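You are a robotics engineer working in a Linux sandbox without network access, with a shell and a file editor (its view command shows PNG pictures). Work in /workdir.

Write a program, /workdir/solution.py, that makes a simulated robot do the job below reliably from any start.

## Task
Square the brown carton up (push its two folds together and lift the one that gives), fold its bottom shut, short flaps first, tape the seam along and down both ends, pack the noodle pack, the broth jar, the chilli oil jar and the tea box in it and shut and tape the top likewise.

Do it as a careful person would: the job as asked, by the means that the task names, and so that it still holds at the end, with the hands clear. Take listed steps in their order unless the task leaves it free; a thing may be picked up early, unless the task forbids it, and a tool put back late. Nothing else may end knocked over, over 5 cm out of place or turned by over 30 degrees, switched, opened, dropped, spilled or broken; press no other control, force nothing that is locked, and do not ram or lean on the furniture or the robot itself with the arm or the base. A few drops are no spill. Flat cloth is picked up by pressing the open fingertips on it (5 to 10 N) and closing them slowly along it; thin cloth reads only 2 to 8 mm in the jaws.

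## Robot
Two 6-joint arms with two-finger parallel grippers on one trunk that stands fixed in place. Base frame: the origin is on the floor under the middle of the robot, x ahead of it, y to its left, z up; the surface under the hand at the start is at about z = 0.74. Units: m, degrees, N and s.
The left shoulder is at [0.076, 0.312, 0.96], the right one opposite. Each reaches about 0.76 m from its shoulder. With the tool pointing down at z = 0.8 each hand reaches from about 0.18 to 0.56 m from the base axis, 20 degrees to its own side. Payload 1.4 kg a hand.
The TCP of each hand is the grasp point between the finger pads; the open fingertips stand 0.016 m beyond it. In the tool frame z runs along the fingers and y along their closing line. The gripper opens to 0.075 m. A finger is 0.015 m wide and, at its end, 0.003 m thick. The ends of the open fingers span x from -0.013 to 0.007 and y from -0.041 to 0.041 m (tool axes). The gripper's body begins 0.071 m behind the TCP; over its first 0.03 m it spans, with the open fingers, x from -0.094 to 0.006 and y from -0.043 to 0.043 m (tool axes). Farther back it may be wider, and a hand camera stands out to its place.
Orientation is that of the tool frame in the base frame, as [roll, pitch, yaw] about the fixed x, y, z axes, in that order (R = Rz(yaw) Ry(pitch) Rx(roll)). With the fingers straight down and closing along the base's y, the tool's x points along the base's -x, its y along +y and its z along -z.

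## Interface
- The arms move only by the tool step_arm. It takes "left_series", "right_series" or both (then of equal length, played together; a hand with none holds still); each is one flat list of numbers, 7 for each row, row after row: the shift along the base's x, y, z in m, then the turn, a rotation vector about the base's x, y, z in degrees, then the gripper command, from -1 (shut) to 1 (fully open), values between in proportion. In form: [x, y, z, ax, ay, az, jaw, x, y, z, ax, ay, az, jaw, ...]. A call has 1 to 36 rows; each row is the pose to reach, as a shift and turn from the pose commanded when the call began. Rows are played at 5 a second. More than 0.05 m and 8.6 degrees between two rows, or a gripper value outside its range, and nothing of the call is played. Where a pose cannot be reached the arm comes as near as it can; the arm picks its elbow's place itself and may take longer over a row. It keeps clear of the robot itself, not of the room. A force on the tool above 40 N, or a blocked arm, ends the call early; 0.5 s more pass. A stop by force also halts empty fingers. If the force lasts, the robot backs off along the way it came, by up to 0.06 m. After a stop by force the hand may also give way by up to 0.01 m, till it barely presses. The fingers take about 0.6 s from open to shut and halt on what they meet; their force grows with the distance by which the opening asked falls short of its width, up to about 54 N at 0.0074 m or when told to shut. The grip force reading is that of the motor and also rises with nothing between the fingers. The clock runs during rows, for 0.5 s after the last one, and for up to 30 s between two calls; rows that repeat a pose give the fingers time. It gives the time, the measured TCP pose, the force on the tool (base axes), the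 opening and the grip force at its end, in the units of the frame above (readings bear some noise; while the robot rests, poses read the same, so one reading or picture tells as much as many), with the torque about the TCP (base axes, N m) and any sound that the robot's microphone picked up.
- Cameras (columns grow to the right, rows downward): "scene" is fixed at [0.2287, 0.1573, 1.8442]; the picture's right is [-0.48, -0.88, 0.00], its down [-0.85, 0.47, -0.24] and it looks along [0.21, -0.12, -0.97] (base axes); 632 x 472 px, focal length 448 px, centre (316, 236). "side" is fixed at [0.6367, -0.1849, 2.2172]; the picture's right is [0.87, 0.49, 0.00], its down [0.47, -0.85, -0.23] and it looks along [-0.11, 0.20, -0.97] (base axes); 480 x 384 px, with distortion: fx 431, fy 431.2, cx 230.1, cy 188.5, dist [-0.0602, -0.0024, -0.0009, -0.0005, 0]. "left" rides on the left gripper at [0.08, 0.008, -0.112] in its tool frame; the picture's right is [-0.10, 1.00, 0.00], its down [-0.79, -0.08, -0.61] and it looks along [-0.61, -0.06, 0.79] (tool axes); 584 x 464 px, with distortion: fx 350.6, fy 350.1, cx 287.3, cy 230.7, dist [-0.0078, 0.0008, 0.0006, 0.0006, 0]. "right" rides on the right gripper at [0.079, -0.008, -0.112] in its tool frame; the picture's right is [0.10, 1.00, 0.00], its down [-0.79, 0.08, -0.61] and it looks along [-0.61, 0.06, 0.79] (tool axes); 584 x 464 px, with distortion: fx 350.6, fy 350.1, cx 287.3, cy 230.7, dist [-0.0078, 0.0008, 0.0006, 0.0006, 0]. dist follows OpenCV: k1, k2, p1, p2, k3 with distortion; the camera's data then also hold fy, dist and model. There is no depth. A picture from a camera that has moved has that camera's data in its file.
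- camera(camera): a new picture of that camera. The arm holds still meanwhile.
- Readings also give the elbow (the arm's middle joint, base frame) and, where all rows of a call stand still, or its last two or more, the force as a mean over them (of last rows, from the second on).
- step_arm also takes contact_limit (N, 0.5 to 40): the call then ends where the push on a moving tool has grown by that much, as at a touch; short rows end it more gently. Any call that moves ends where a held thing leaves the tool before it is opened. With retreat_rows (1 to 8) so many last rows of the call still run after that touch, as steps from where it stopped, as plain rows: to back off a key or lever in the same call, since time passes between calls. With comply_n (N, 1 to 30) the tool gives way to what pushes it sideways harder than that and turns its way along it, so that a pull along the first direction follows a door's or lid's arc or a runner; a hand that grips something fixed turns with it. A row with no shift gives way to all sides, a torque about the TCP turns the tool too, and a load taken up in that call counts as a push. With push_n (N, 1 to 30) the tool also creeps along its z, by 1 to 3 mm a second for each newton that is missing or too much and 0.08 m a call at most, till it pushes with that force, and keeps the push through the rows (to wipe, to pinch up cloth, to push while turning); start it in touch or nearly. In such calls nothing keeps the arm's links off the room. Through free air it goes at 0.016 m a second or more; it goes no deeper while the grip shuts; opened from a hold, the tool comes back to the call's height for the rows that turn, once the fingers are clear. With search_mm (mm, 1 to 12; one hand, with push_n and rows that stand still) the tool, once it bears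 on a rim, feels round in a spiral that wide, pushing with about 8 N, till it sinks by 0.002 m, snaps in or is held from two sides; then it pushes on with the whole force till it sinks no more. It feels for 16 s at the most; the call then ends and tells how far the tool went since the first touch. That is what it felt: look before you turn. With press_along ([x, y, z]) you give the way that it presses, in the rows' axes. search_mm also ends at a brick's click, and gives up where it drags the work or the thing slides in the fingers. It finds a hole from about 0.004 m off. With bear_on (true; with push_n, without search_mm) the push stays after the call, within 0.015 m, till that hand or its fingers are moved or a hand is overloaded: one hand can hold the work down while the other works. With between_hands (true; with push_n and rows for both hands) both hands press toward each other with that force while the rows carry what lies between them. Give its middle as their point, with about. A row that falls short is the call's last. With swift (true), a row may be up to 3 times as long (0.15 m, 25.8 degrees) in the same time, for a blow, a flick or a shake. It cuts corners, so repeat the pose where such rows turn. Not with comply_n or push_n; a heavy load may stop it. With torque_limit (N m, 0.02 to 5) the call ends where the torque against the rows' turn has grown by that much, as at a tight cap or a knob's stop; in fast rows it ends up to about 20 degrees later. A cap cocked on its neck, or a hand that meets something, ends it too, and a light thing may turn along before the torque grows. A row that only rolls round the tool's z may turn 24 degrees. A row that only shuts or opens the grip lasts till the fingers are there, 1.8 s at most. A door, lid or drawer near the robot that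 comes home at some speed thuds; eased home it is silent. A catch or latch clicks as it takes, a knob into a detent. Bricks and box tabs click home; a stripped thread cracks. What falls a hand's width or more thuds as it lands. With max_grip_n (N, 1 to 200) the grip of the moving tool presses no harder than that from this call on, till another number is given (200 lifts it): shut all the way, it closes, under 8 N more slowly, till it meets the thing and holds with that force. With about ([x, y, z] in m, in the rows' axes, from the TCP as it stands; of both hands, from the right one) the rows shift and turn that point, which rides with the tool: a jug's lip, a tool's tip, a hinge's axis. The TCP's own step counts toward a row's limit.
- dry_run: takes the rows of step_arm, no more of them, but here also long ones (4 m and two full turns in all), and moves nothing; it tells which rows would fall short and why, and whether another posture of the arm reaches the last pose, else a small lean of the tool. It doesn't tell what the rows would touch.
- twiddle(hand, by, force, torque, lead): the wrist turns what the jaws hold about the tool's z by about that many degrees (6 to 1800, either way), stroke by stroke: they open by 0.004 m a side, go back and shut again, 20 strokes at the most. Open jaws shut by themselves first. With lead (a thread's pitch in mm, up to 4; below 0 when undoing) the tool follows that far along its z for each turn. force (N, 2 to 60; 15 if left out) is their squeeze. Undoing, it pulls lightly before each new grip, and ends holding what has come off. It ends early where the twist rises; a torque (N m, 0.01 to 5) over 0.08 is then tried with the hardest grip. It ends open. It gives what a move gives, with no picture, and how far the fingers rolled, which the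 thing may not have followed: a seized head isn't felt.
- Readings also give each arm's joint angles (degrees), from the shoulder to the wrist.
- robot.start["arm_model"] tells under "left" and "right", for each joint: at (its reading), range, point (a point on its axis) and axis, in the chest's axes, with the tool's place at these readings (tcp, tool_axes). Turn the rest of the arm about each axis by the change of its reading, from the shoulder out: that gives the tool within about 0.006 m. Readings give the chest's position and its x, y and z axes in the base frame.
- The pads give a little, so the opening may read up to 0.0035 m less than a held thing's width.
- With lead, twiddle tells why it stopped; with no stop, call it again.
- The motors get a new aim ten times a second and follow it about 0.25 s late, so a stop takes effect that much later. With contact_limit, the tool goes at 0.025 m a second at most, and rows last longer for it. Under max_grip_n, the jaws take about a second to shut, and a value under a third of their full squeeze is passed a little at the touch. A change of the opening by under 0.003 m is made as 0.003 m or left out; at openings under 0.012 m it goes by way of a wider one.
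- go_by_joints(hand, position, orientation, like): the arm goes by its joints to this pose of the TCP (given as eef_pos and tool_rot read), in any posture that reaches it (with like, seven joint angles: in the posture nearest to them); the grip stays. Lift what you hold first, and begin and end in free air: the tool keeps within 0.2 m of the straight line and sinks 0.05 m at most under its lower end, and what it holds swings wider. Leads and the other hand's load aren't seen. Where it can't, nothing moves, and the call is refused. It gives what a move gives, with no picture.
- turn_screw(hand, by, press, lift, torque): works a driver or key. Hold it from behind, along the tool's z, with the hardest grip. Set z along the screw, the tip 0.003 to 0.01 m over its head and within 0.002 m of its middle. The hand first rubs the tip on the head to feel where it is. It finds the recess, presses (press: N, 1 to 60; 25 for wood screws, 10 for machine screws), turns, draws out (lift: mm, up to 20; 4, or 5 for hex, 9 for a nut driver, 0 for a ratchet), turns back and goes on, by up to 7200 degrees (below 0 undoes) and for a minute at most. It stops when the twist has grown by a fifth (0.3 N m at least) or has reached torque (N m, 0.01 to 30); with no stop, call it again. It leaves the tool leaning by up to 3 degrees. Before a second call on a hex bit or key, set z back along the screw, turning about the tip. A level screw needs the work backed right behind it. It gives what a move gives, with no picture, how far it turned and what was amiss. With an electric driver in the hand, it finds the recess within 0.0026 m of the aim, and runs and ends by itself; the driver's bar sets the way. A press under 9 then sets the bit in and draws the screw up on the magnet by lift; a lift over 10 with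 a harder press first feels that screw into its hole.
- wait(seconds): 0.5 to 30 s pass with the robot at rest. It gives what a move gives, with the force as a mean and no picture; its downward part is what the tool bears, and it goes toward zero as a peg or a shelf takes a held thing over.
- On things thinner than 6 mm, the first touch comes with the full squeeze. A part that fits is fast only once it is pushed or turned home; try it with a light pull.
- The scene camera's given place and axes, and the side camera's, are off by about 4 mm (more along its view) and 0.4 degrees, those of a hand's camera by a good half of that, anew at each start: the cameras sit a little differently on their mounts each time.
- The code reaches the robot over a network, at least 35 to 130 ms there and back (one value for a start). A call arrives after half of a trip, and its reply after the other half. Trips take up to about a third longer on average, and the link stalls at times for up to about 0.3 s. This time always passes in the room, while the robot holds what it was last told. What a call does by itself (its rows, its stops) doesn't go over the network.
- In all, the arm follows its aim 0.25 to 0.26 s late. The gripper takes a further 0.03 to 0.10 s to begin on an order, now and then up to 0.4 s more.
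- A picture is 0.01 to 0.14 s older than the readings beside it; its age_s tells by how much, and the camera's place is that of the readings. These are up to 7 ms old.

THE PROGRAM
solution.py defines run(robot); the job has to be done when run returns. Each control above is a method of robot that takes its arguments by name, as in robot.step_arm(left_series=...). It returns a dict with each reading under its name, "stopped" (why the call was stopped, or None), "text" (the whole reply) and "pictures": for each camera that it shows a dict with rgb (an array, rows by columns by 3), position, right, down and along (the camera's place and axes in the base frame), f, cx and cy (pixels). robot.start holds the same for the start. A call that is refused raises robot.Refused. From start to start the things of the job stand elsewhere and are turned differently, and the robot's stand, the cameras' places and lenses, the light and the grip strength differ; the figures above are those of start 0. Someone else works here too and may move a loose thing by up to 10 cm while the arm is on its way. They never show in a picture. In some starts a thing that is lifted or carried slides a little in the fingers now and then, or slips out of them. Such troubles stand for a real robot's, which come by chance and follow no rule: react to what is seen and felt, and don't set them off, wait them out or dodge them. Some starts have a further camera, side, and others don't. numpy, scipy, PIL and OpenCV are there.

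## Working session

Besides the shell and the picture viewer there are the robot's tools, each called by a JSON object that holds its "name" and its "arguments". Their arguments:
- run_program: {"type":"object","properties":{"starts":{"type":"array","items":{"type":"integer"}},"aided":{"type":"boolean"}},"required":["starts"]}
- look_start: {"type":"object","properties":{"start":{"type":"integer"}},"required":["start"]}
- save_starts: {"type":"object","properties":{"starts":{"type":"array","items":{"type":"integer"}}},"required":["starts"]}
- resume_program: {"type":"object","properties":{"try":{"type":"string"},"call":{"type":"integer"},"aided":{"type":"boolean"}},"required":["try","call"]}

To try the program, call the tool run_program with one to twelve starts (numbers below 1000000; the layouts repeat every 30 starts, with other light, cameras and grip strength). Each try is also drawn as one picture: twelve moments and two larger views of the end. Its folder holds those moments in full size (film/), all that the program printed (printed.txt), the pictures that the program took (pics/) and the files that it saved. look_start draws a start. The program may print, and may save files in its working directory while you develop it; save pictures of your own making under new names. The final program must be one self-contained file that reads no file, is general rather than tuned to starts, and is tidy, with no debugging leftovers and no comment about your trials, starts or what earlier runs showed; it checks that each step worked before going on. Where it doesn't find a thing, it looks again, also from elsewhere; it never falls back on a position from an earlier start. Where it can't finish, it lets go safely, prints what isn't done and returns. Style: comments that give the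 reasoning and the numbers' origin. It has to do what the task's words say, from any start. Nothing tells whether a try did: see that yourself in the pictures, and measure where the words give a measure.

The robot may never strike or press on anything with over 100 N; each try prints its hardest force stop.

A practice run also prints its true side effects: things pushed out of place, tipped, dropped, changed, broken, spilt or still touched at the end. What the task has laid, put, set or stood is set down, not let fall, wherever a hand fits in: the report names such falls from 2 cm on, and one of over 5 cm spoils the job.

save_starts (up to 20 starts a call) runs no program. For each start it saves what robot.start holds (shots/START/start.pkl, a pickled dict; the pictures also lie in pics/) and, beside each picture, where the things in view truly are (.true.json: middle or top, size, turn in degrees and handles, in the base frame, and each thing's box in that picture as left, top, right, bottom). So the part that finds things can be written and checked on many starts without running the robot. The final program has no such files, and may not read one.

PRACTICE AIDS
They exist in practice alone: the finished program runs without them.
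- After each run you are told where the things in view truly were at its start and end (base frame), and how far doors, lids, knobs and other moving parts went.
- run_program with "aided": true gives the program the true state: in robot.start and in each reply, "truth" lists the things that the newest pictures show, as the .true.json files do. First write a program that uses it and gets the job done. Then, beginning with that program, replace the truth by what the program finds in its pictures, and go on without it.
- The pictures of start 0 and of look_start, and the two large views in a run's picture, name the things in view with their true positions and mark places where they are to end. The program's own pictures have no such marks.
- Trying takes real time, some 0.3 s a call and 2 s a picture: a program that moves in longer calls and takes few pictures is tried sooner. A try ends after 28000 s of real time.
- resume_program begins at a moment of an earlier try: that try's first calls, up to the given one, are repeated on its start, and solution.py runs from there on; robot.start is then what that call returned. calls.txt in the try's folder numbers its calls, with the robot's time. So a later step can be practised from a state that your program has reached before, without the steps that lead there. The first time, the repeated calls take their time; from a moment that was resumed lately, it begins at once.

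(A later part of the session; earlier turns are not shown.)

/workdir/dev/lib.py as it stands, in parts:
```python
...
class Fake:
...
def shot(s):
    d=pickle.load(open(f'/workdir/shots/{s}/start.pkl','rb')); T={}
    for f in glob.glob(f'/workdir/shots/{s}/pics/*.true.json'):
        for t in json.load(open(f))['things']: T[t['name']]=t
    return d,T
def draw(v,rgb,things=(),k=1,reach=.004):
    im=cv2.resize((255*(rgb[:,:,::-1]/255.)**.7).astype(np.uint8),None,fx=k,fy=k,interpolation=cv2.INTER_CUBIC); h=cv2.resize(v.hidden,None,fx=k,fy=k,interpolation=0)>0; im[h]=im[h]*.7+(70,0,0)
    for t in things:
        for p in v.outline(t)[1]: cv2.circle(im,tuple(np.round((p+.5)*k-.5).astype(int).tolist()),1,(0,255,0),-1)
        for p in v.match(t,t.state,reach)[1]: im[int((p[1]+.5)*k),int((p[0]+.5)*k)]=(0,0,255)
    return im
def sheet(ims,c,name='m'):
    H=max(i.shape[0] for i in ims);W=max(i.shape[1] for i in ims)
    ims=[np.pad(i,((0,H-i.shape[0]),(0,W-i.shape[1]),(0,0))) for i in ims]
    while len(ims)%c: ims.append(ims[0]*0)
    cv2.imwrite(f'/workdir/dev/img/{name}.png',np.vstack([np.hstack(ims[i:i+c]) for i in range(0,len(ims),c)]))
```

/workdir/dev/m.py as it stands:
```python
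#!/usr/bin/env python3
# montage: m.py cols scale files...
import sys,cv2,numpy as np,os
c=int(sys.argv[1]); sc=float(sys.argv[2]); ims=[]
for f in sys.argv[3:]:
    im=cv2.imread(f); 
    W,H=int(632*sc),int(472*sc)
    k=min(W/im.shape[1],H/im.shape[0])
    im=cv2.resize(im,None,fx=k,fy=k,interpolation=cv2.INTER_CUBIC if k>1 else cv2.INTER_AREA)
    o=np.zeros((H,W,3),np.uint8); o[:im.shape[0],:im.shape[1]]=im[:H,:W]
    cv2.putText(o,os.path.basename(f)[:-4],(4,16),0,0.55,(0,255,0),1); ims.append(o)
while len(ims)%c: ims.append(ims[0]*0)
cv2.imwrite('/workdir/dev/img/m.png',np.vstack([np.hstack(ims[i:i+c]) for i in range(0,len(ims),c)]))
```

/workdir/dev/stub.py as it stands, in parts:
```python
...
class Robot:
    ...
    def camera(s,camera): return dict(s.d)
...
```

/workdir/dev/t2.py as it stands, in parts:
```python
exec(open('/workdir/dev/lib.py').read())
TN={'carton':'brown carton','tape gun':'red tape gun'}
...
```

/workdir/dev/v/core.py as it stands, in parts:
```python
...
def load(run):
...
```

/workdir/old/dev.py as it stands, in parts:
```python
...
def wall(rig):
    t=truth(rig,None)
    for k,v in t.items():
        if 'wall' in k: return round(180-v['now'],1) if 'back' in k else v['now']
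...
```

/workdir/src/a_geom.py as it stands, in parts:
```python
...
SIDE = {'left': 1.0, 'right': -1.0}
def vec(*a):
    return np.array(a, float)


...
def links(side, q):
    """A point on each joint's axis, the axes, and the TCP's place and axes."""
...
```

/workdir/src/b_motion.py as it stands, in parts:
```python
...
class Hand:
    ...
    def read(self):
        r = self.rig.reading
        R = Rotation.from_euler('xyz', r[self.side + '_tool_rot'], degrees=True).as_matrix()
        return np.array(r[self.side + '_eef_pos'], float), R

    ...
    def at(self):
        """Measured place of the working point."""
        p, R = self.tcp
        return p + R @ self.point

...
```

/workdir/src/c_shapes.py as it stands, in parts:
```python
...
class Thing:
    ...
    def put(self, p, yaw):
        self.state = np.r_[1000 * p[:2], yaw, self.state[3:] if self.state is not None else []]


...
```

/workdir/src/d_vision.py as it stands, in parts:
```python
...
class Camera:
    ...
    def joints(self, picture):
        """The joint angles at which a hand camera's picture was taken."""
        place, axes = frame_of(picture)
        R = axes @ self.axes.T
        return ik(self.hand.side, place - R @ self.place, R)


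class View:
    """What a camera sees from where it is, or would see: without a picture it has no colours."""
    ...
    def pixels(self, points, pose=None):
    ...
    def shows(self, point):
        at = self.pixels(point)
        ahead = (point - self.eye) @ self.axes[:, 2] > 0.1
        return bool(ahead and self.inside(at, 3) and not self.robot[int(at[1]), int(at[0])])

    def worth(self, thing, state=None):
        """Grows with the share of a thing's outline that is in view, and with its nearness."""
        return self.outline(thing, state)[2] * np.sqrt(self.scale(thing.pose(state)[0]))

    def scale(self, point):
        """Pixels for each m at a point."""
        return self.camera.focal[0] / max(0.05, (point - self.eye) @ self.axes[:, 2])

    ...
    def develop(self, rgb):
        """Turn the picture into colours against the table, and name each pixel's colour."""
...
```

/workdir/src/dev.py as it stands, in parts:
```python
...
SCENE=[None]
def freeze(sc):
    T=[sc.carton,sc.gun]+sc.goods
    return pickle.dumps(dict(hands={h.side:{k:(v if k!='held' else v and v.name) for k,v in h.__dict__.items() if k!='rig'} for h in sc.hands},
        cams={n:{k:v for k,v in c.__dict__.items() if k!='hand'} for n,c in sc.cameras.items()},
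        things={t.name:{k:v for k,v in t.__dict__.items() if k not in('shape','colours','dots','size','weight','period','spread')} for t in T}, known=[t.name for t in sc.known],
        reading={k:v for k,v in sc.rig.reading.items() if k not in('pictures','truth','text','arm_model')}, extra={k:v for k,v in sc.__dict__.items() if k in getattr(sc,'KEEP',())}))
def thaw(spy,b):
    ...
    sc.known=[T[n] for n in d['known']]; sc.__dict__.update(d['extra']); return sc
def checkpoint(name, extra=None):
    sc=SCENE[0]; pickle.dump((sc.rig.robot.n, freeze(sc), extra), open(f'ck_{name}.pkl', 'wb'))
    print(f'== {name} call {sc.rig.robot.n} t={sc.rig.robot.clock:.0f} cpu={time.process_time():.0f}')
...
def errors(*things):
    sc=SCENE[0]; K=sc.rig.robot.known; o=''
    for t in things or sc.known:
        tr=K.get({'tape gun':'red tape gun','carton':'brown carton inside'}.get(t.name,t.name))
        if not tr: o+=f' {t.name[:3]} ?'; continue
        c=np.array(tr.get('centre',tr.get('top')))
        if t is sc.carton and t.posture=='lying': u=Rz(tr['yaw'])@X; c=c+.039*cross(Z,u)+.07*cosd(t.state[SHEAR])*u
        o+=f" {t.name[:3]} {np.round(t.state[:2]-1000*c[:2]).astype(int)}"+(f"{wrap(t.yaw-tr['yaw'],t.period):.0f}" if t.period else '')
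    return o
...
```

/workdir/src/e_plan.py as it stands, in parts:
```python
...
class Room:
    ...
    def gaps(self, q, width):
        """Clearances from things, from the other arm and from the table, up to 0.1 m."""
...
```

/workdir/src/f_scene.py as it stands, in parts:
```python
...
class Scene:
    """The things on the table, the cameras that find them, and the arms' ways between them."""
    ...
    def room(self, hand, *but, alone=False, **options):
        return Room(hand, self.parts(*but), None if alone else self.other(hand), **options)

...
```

```bash
cd /workdir && ls runs/051_start28/film | head -20; python3 - <<'E'
import pickle,numpy as np
np.set_printoptions(precision=3,suppress=True,linewidth=200)
d=pickle.load(open('shots/28/start.pkl','rb')); print(d['right_eef_pos'],d['right_joint angles'],d['pictures']['scene']['position'],'side' in d['pictures'])
for n,name,k,e in pickle.load(open('runs/051_start28/log.pkl','rb')): print(n,e['right_eef_pos'],e['right_joint angles'],e['right_elbow'])
for n,name,k,e in pickle.load(open('runs/051_start16/log.pkl','rb'))[35:42]:
    if name!='camera': print(n,e['right_eef_pos'],e['right_joint angles'],e['right_elbow'])
for s in range(30):
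    d=pickle.load(open(f'shots/{s}/start.pkl','rb')); print(s,np.round(d['left_eef_pos'],2),np.round(d['right_eef_pos'],2),np.round(d['pictures']['scene']['position'],2),np.round(d['pictures']['side']['position'],2) if 'side' in d['pictures'] else '')
E
python3 dev/m.py 2 1 shots/28/pics/000_scene.png $(ls runs/051_start28/film/*|tail -1) shots/28/pics/000_right.png shots/28/pics/000_left.png
```

```text
00_0s.png
01_0s.png
02_0s.png
03_6s.png
04_6s.png
05_6s.png
06_6s.png
07_6s.png
08_6s.png
09_11s.png
10_11s.png
11_11s.png
[0.2964, -0.405, 0.987] [-20.3, 6.8, 0.0, 96.0, 78.1, 90.7, -19.6] [0.339 0.663 1.685] True
1 [0.2535, -0.4478, 1.014] [-35.8, 7.4, 0.0, 89.9, 87.0, 89.7, -9.9] [0.1039, -0.3311, 1.2219]
2 [0.2534, -0.4483, 1.0139] [-35.8, 7.4, 0.0, 89.8, 87.0, 89.8, -9.9] [0.104, -0.3319, 1.2221]
3 [0.252, -0.4526, 1.0146] [-36.8, 7.7, 0.0, 89.4, 87.1, 90.0, -9.7] [0.105, -0.3328, 1.2221]
4 [0.2523, -0.448, 1.0146] [-35.9, 7.2, 0.0, 90.0, 87.0, 89.9, -9.6] [0.1029, -0.331, 1.2223]
5 [0.2516, -0.4499, 1.0143] [-36.3, 7.3, 0.0, 89.9, 87.1, 89.9, -9.6] [0.1029, -0.3322, 1.2219]
6 [0.2527, -0.4485, 1.0144] [-35.9, 7.2, 0.0, 89.9, 87.0, 89.9, -9.6] [0.103, -0.3309, 1.222]
36 [0.3094, 0.0193, 0.9162] [71.9, 27.0, 0.0, 100.7, 50.9, 128.6, -98.4] [0.1028, -0.167, 1.1951]
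38 [0.1602, -0.1425, 0.9871] [121.8, -41.4, 0.0, 159.2, 68.0, 153.0, -92.6] [0.141, -0.4312, 1.158]
39 [0.1607, -0.1433, 0.9873] [121.9, -42.1, 0.0, 159.4, 68.0, 153.1, -92.4] [0.1432, -0.433, 1.1562]
40 [0.1605, -0.1433, 0.9873] [122.1, -42.0, 0.0, 159.6, 68.0, 153.4, -92.4] [0.1432, -0.433, 1.1562]
41 [0.2569, -0.3319, 1.0106] [22.1, -11.9, 0.0, 116.4, 80.0, 117.2, -44.6] [0.0279, -0.3128, 1.2178]
42 [0.2304, -0.4824, 1.0249] [-42.8, 6.4, 0.0, 88.0, 87.2, 92.6, -13.9] [0.096, -0.334, 1.2222]
0 [0.25 0.47 1.01] [ 0.27 -0.45  0.96] [0.23 0.16 1.84] [ 0.64 -0.18  2.22]
1 [0.33 0.26 0.99] [ 0.3  -0.39  0.96] [0.79 0.55 1.7 ] [0.24 0.07 1.87]
2 [0.28 0.18 1.01] [ 0.32 -0.09  0.96] [-0.01  0.57  1.5 ] [ 0.36 -0.06  1.81]
3 [0.24 0.49 0.96] [ 0.31 -0.11  0.99] [0.31 0.14 1.81] 
4 [0.3  0.15 1.  ] [ 0.28 -0.43  0.98] [ 0.1  -0.46  1.64] [ 0.1  -0.1   2.15]
5 [0.35 0.33 0.96] [ 0.3  -0.4   0.99] [0.74 0.61 1.65] [ 0.26 -0.19  1.82]
6 [0.32 0.09 0.96] [ 0.33 -0.21  0.96] [0.78 0.42 1.52] [ 0.23 -0.15  1.78]
7 [0.32 0.1  0.96] [ 0.3  -0.14  1.02] [-0.02 -0.61  1.41] [0.06 0.08 2.08]
8 [0.32 0.1  0.96] [ 0.3  -0.14  0.96] [ 0.82 -0.61  1.5 ] [ 0.18 -0.01  1.81]
9 [0.24 0.49 0.99] [ 0.31 -0.11  1.  ] [ 0.33 -0.54  1.54] [0.29 0.12 1.81]
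10 [0.29 0.27 1.03] [ 0.3  -0.39  0.96] [ 0.12 -0.46  1.65] [-0.15  0.65  1.23]
11 [0.26 0.46 0.99] [ 0.29 -0.16  1.01] [ 0.7  -0.41  1.62] [0.18 0.26 1.74]
12 [0.28 0.44 0.99] [ 0.34 -0.19  0.96] [ 0.34 -0.62  1.61] [0.12 0.21 1.82]
13 [0.23 0.5  1.01] [ 0.28 -0.42  0.96] [-0.03 -0.46  1.6 ] [0.26 0.01 1.85]
14 [0.22 0.51 0.96] [ 0.3  -0.41  0.96] [ 0.16 -0.45  1.7 ] [-0.21  0.63  1.28]
15 [0.35 0.23 0.96] [ 0.32 -0.09  0.96] [0.13 0.62 1.42] [ 0.33 -0.    1.75]
16 [0.3  0.13 0.96] [ 0.27 -0.46  1.  ] [0.77 0.53 1.59] [ 0.17 -0.15  1.85]
17 [0.27 0.46 0.99] [ 0.26 -0.47  1.  ] [ 0.23 -0.08  1.85] [0.73 0.21 2.19]
18 [0.29 0.27 0.96] [ 0.27 -0.06  0.96] [0.78 0.65 1.52] [-0.28  0.66  1.14]
19 [0.27 0.05 0.97] [ 0.35 -0.18  0.96] [0.32 0.56 1.65] [ 0.12 -0.02  1.78]
20 [0.29 0.15 1.02] [ 0.28 -0.43  0.96] [0.23 0.62 1.58] [-0.19  0.64  1.12]
21 [0.3  0.13 0.96] [ 0.27 -0.45  0.96] [0.63 0.48 1.54] [ 0.27 -0.11  1.77]
22 [0.35 0.18 0.96] [ 0.28 -0.44  0.96] [-0.06 -0.37  1.65] [ 0.7  -0.13  2.16]
23 [0.24 0.48 1.02] [ 0.32 -0.08  0.96] [0.83 0.52 1.55] [0.24 0.13 1.77]
24 [0.27 0.45 0.96] [ 0.35 -0.19  0.96] [0.1  0.12 1.83] [0.79 0.08 1.83]
25 [0.21 0.52 0.96] [ 0.3  -0.4   0.96] [0.11 0.62 1.64] [0.31 0.12 1.89]
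26 [0.35 0.18 0.96] [ 0.28 -0.43  0.96] [0.8  0.6  1.36] [0.33 0.06 1.8 ]
27 [0.28 0.19 1.02] [ 0.27 -0.06  0.96] [ 0.79 -0.56  1.52] [ 0.34 -0.08  1.82]
28 [0.21 0.51 0.96] [ 0.3  -0.4   0.99] [0.34 0.66 1.69] [0.02 0.02 2.17]
29 [0.27 0.29 1.02] [ 0.31 -0.38  0.96] [-0.25  0.68  1.15] [0.37 0.05 1.85]
```

View /workdir/dev/img/m.png

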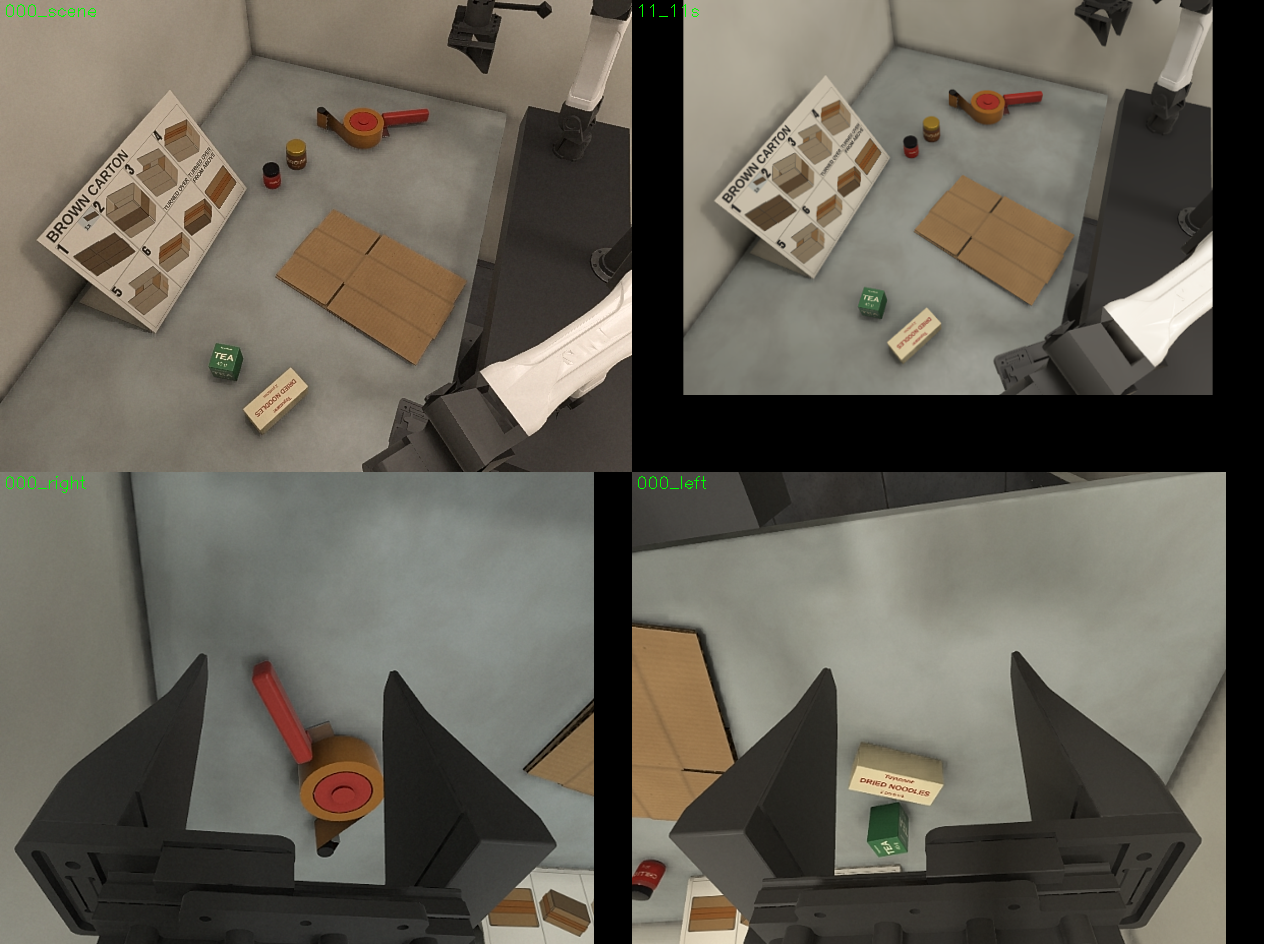

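```bash
cd /workdir && cat > dev/t4.py <<'E'
exec(open('/workdir/dev/lib.py').read())
ims=[]
G=np.stack(np.meshgrid(np.arange(1.0,.1,-.005),np.arange(.9,-.9,-.005),indexing='ij'),-1); P=np.dstack([G,np.full(G.shape[:2],.74)])
for s in range(30):
    d,T=shot(s); sc=Scene(Fake(d)); im=np.zeros(G.shape[:2]+(3,),np.uint8); done=np.zeros(G.shape[:2],bool)
    for n in ('scene','side','left','right'):
        if n not in d['pictures']: continue
        v=View(sc.cameras[n],sc.hands); at=v.pixels(P).astype(np.float32); rgb=d['pictures'][n]['rgb'][:,:,::-1].astype(np.float32)
        v.develop(d['pictures'][n]['rgb']); w=v.camera.white if v.camera.white is not None else np.r_[0,0,4.8]; g=np.exp(w[2]-(w[0]-w[1])/3); rgb=rgb/np.r_[g*np.exp(-w[1]),g,g*np.exp(w[0])]
        a=cv2.remap(np.clip(140+(rgb-1)*230,0,255).astype(np.uint8),at[...,0],at[...,1],1); ok=(cv2.remap(v.hidden,at[...,0],at[...,1],0,borderValue=1)==0)&~done&((P-v.eye)@v.axes[:,2]>.1)
        im[ok]=a[ok]; done|=ok
    for y in (-.6,-.5,.5,.6): im[::4,int((.9-y)/.005)]=(0,255,0)
    for x in (.25,.7): im[int((1-x)/.005),::4]=(0,255,0)
    cv2.putText(im,str(s),(160,16),0,.6,(0,0,255),2); ims.append(np.pad(im,((0,3),(0,3),(0,0)),constant_values=255))
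sheet(ims,5)
E
python3 dev/t4.py
```

```text
(no output)
```

View /workdir/dev/img/m.png

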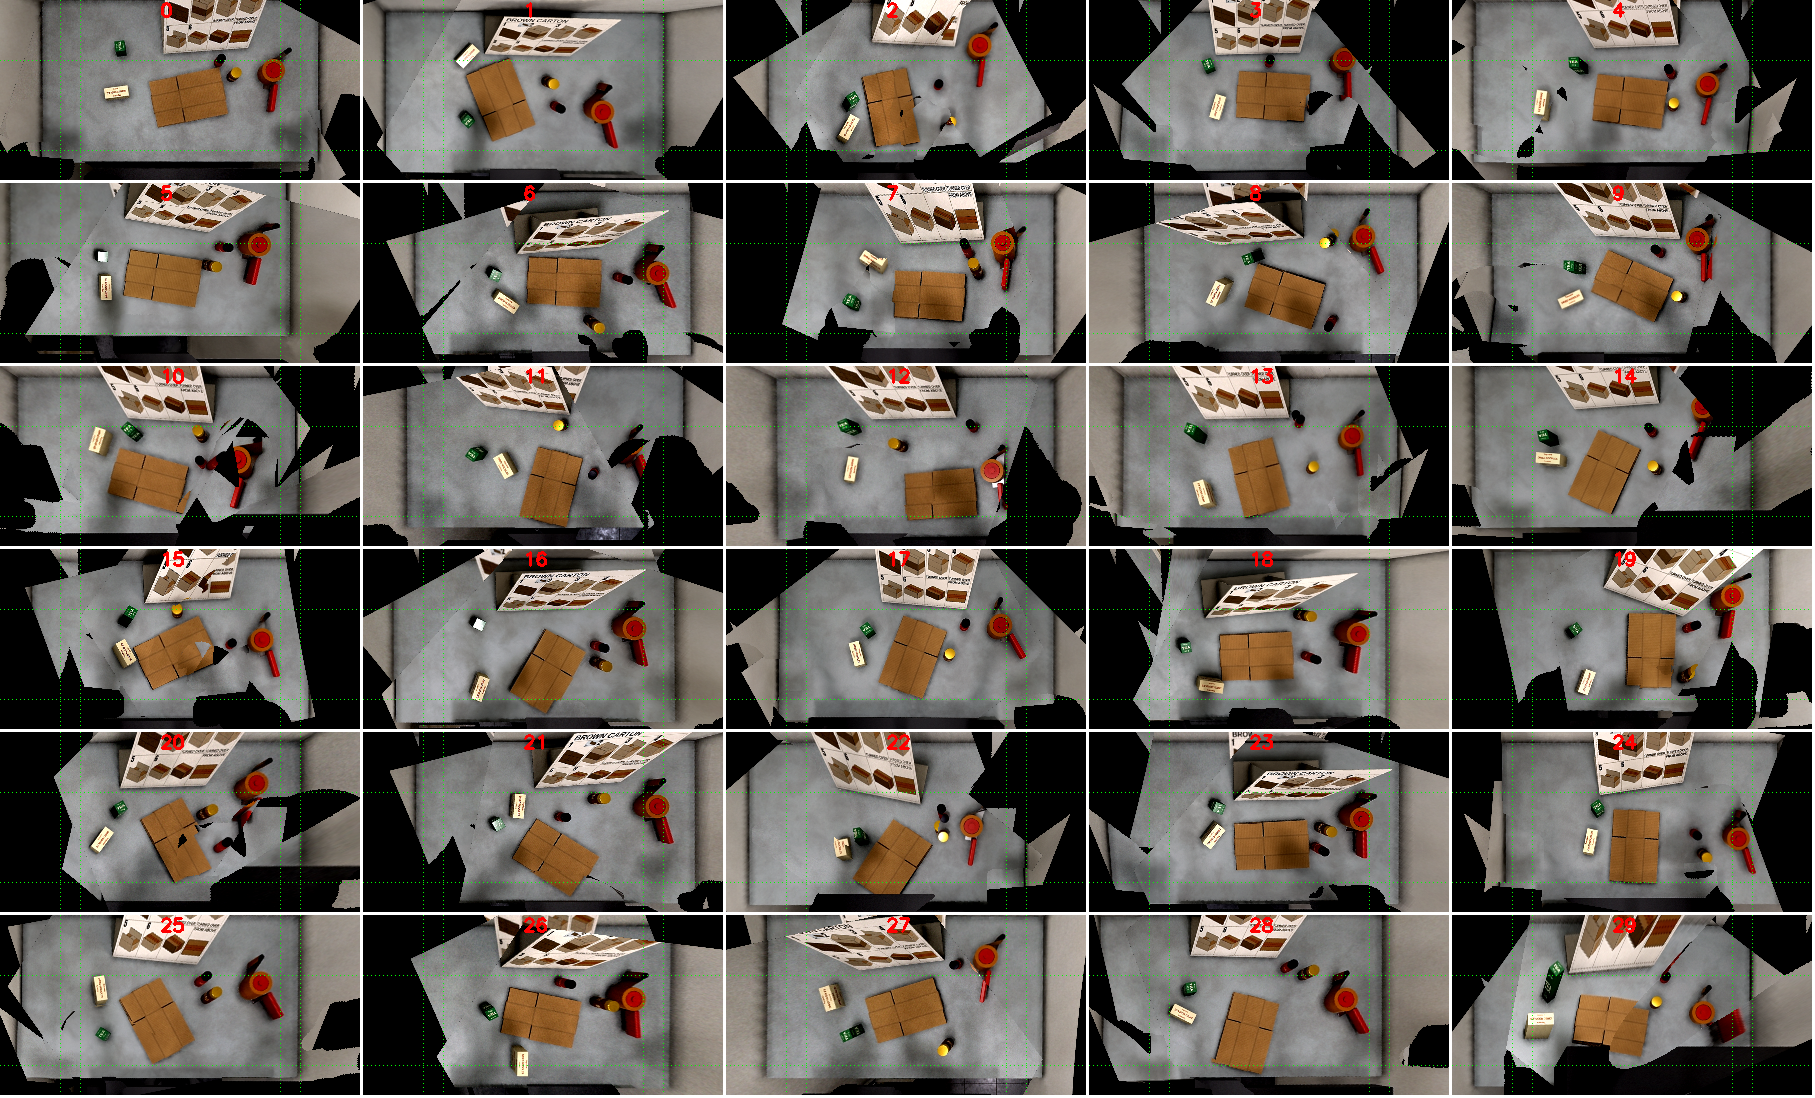

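```bash
cd /workdir
cat >> dev/lib.py <<'E'
_d=open('/workdir/src/dev.py').read(); exec(_d[_d.index('def freeze'):_d.index('def checkpoint')])
def logof(run): return pickle.load(open(glob.glob(f'/workdir/runs/{run}')[0]+'/log.pkl','rb'))
def ckof(run,name):
    n,b,x=pickle.load(open(f'/workdir/runs/{run}/ck_{name}.pkl','rb')); return thaw(Fake({}),b)
def replay(run,n,cal=None):
    """scene as it was when picture n was taken, the view, the rgb and the truth"""
    e=[e for k,name,a,e in logof(run) if k==n][0]; f=glob.glob(f'/workdir/runs/{run}/c{n:04d}_*.jpg')[0]; name=f.split('_')[-1][:-4]
    sc=thaw(Fake({}),e['scene']); rgb=cv2.imread(f)[:,:,::-1]
    if cal:
        for k,c in sc.cameras.items(): c.error[:]=cal.cameras[k].error; c.white=cal.cameras[k].white
    c=sc.cameras[name]; v=View(c,sc.hands,c.joints(e['cam']) if c.hand else None).develop(rgb)
    return sc,v,rgb,{t['name']:t for t in e.get('truth',[])}
def pics(run): return [k for k,name,a,e in logof(run) if name=='camera']
def crop(v,im,t,r,K,size=230):
    r=int(v.scale(t.centre)*r); c=v.pixels(t.centre).astype(int)
    return cv2.resize(np.pad(im,((r*K,r*K),(r*K,r*K),(0,0)))[c[1]*K:(c[1]+2*r)*K,c[0]*K:(c[0]+2*r)*K],(size,size),interpolation=cv2.INTER_AREA)
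E
cat > dev/t5.py <<'E'
exec(open('/workdir/dev/lib.py').read())
ims=[]
run='051_start0'; cal=ckof(run,'seen'); d,T=shot(0); off=vec(-.002,.003,0)
V=[replay(run,n,cal)[1:3] for n in pics(run)[:18]]
for t in [cal.goods[1],cal.goods[2],cal.goods[3],cal.gun]:
    tr=T[t.name if t.name in T else 'red tape gun']; t.put(np.array(tr['centre'])+off,tr['yaw'])
    for v,rgb in sorted([a for a in V if a[0].shows(t.centre)],key=lambda a:-a[0].worth(t))[:6]:
        ims.append(crop(v,draw(v,rgb,[t],3,.008),t,.06 if t is not cal.gun else .17,3,290))
    while len(ims)%6: ims.append(ims[0]*0)
sheet(ims,6)
sc=cal; h=sc.right; r=sc.room(h); q=vec(121.8,-41.4,159.2,68,153,-92.6); print(r.gaps(q,.075),links('right',q)[0])
E
python3 dev/t5.py
```

```text
[0.05 0.1  0.1 ] [[ 0.06  -0.3    0.96 ]
 [ 0.049 -0.283  0.96 ]
 [ 0.141 -0.431  1.158]
 [ 0.013 -0.223  1.097]
 [ 0.016 -0.23   1.023]
 [ 0.016 -0.23   1.023]]
```

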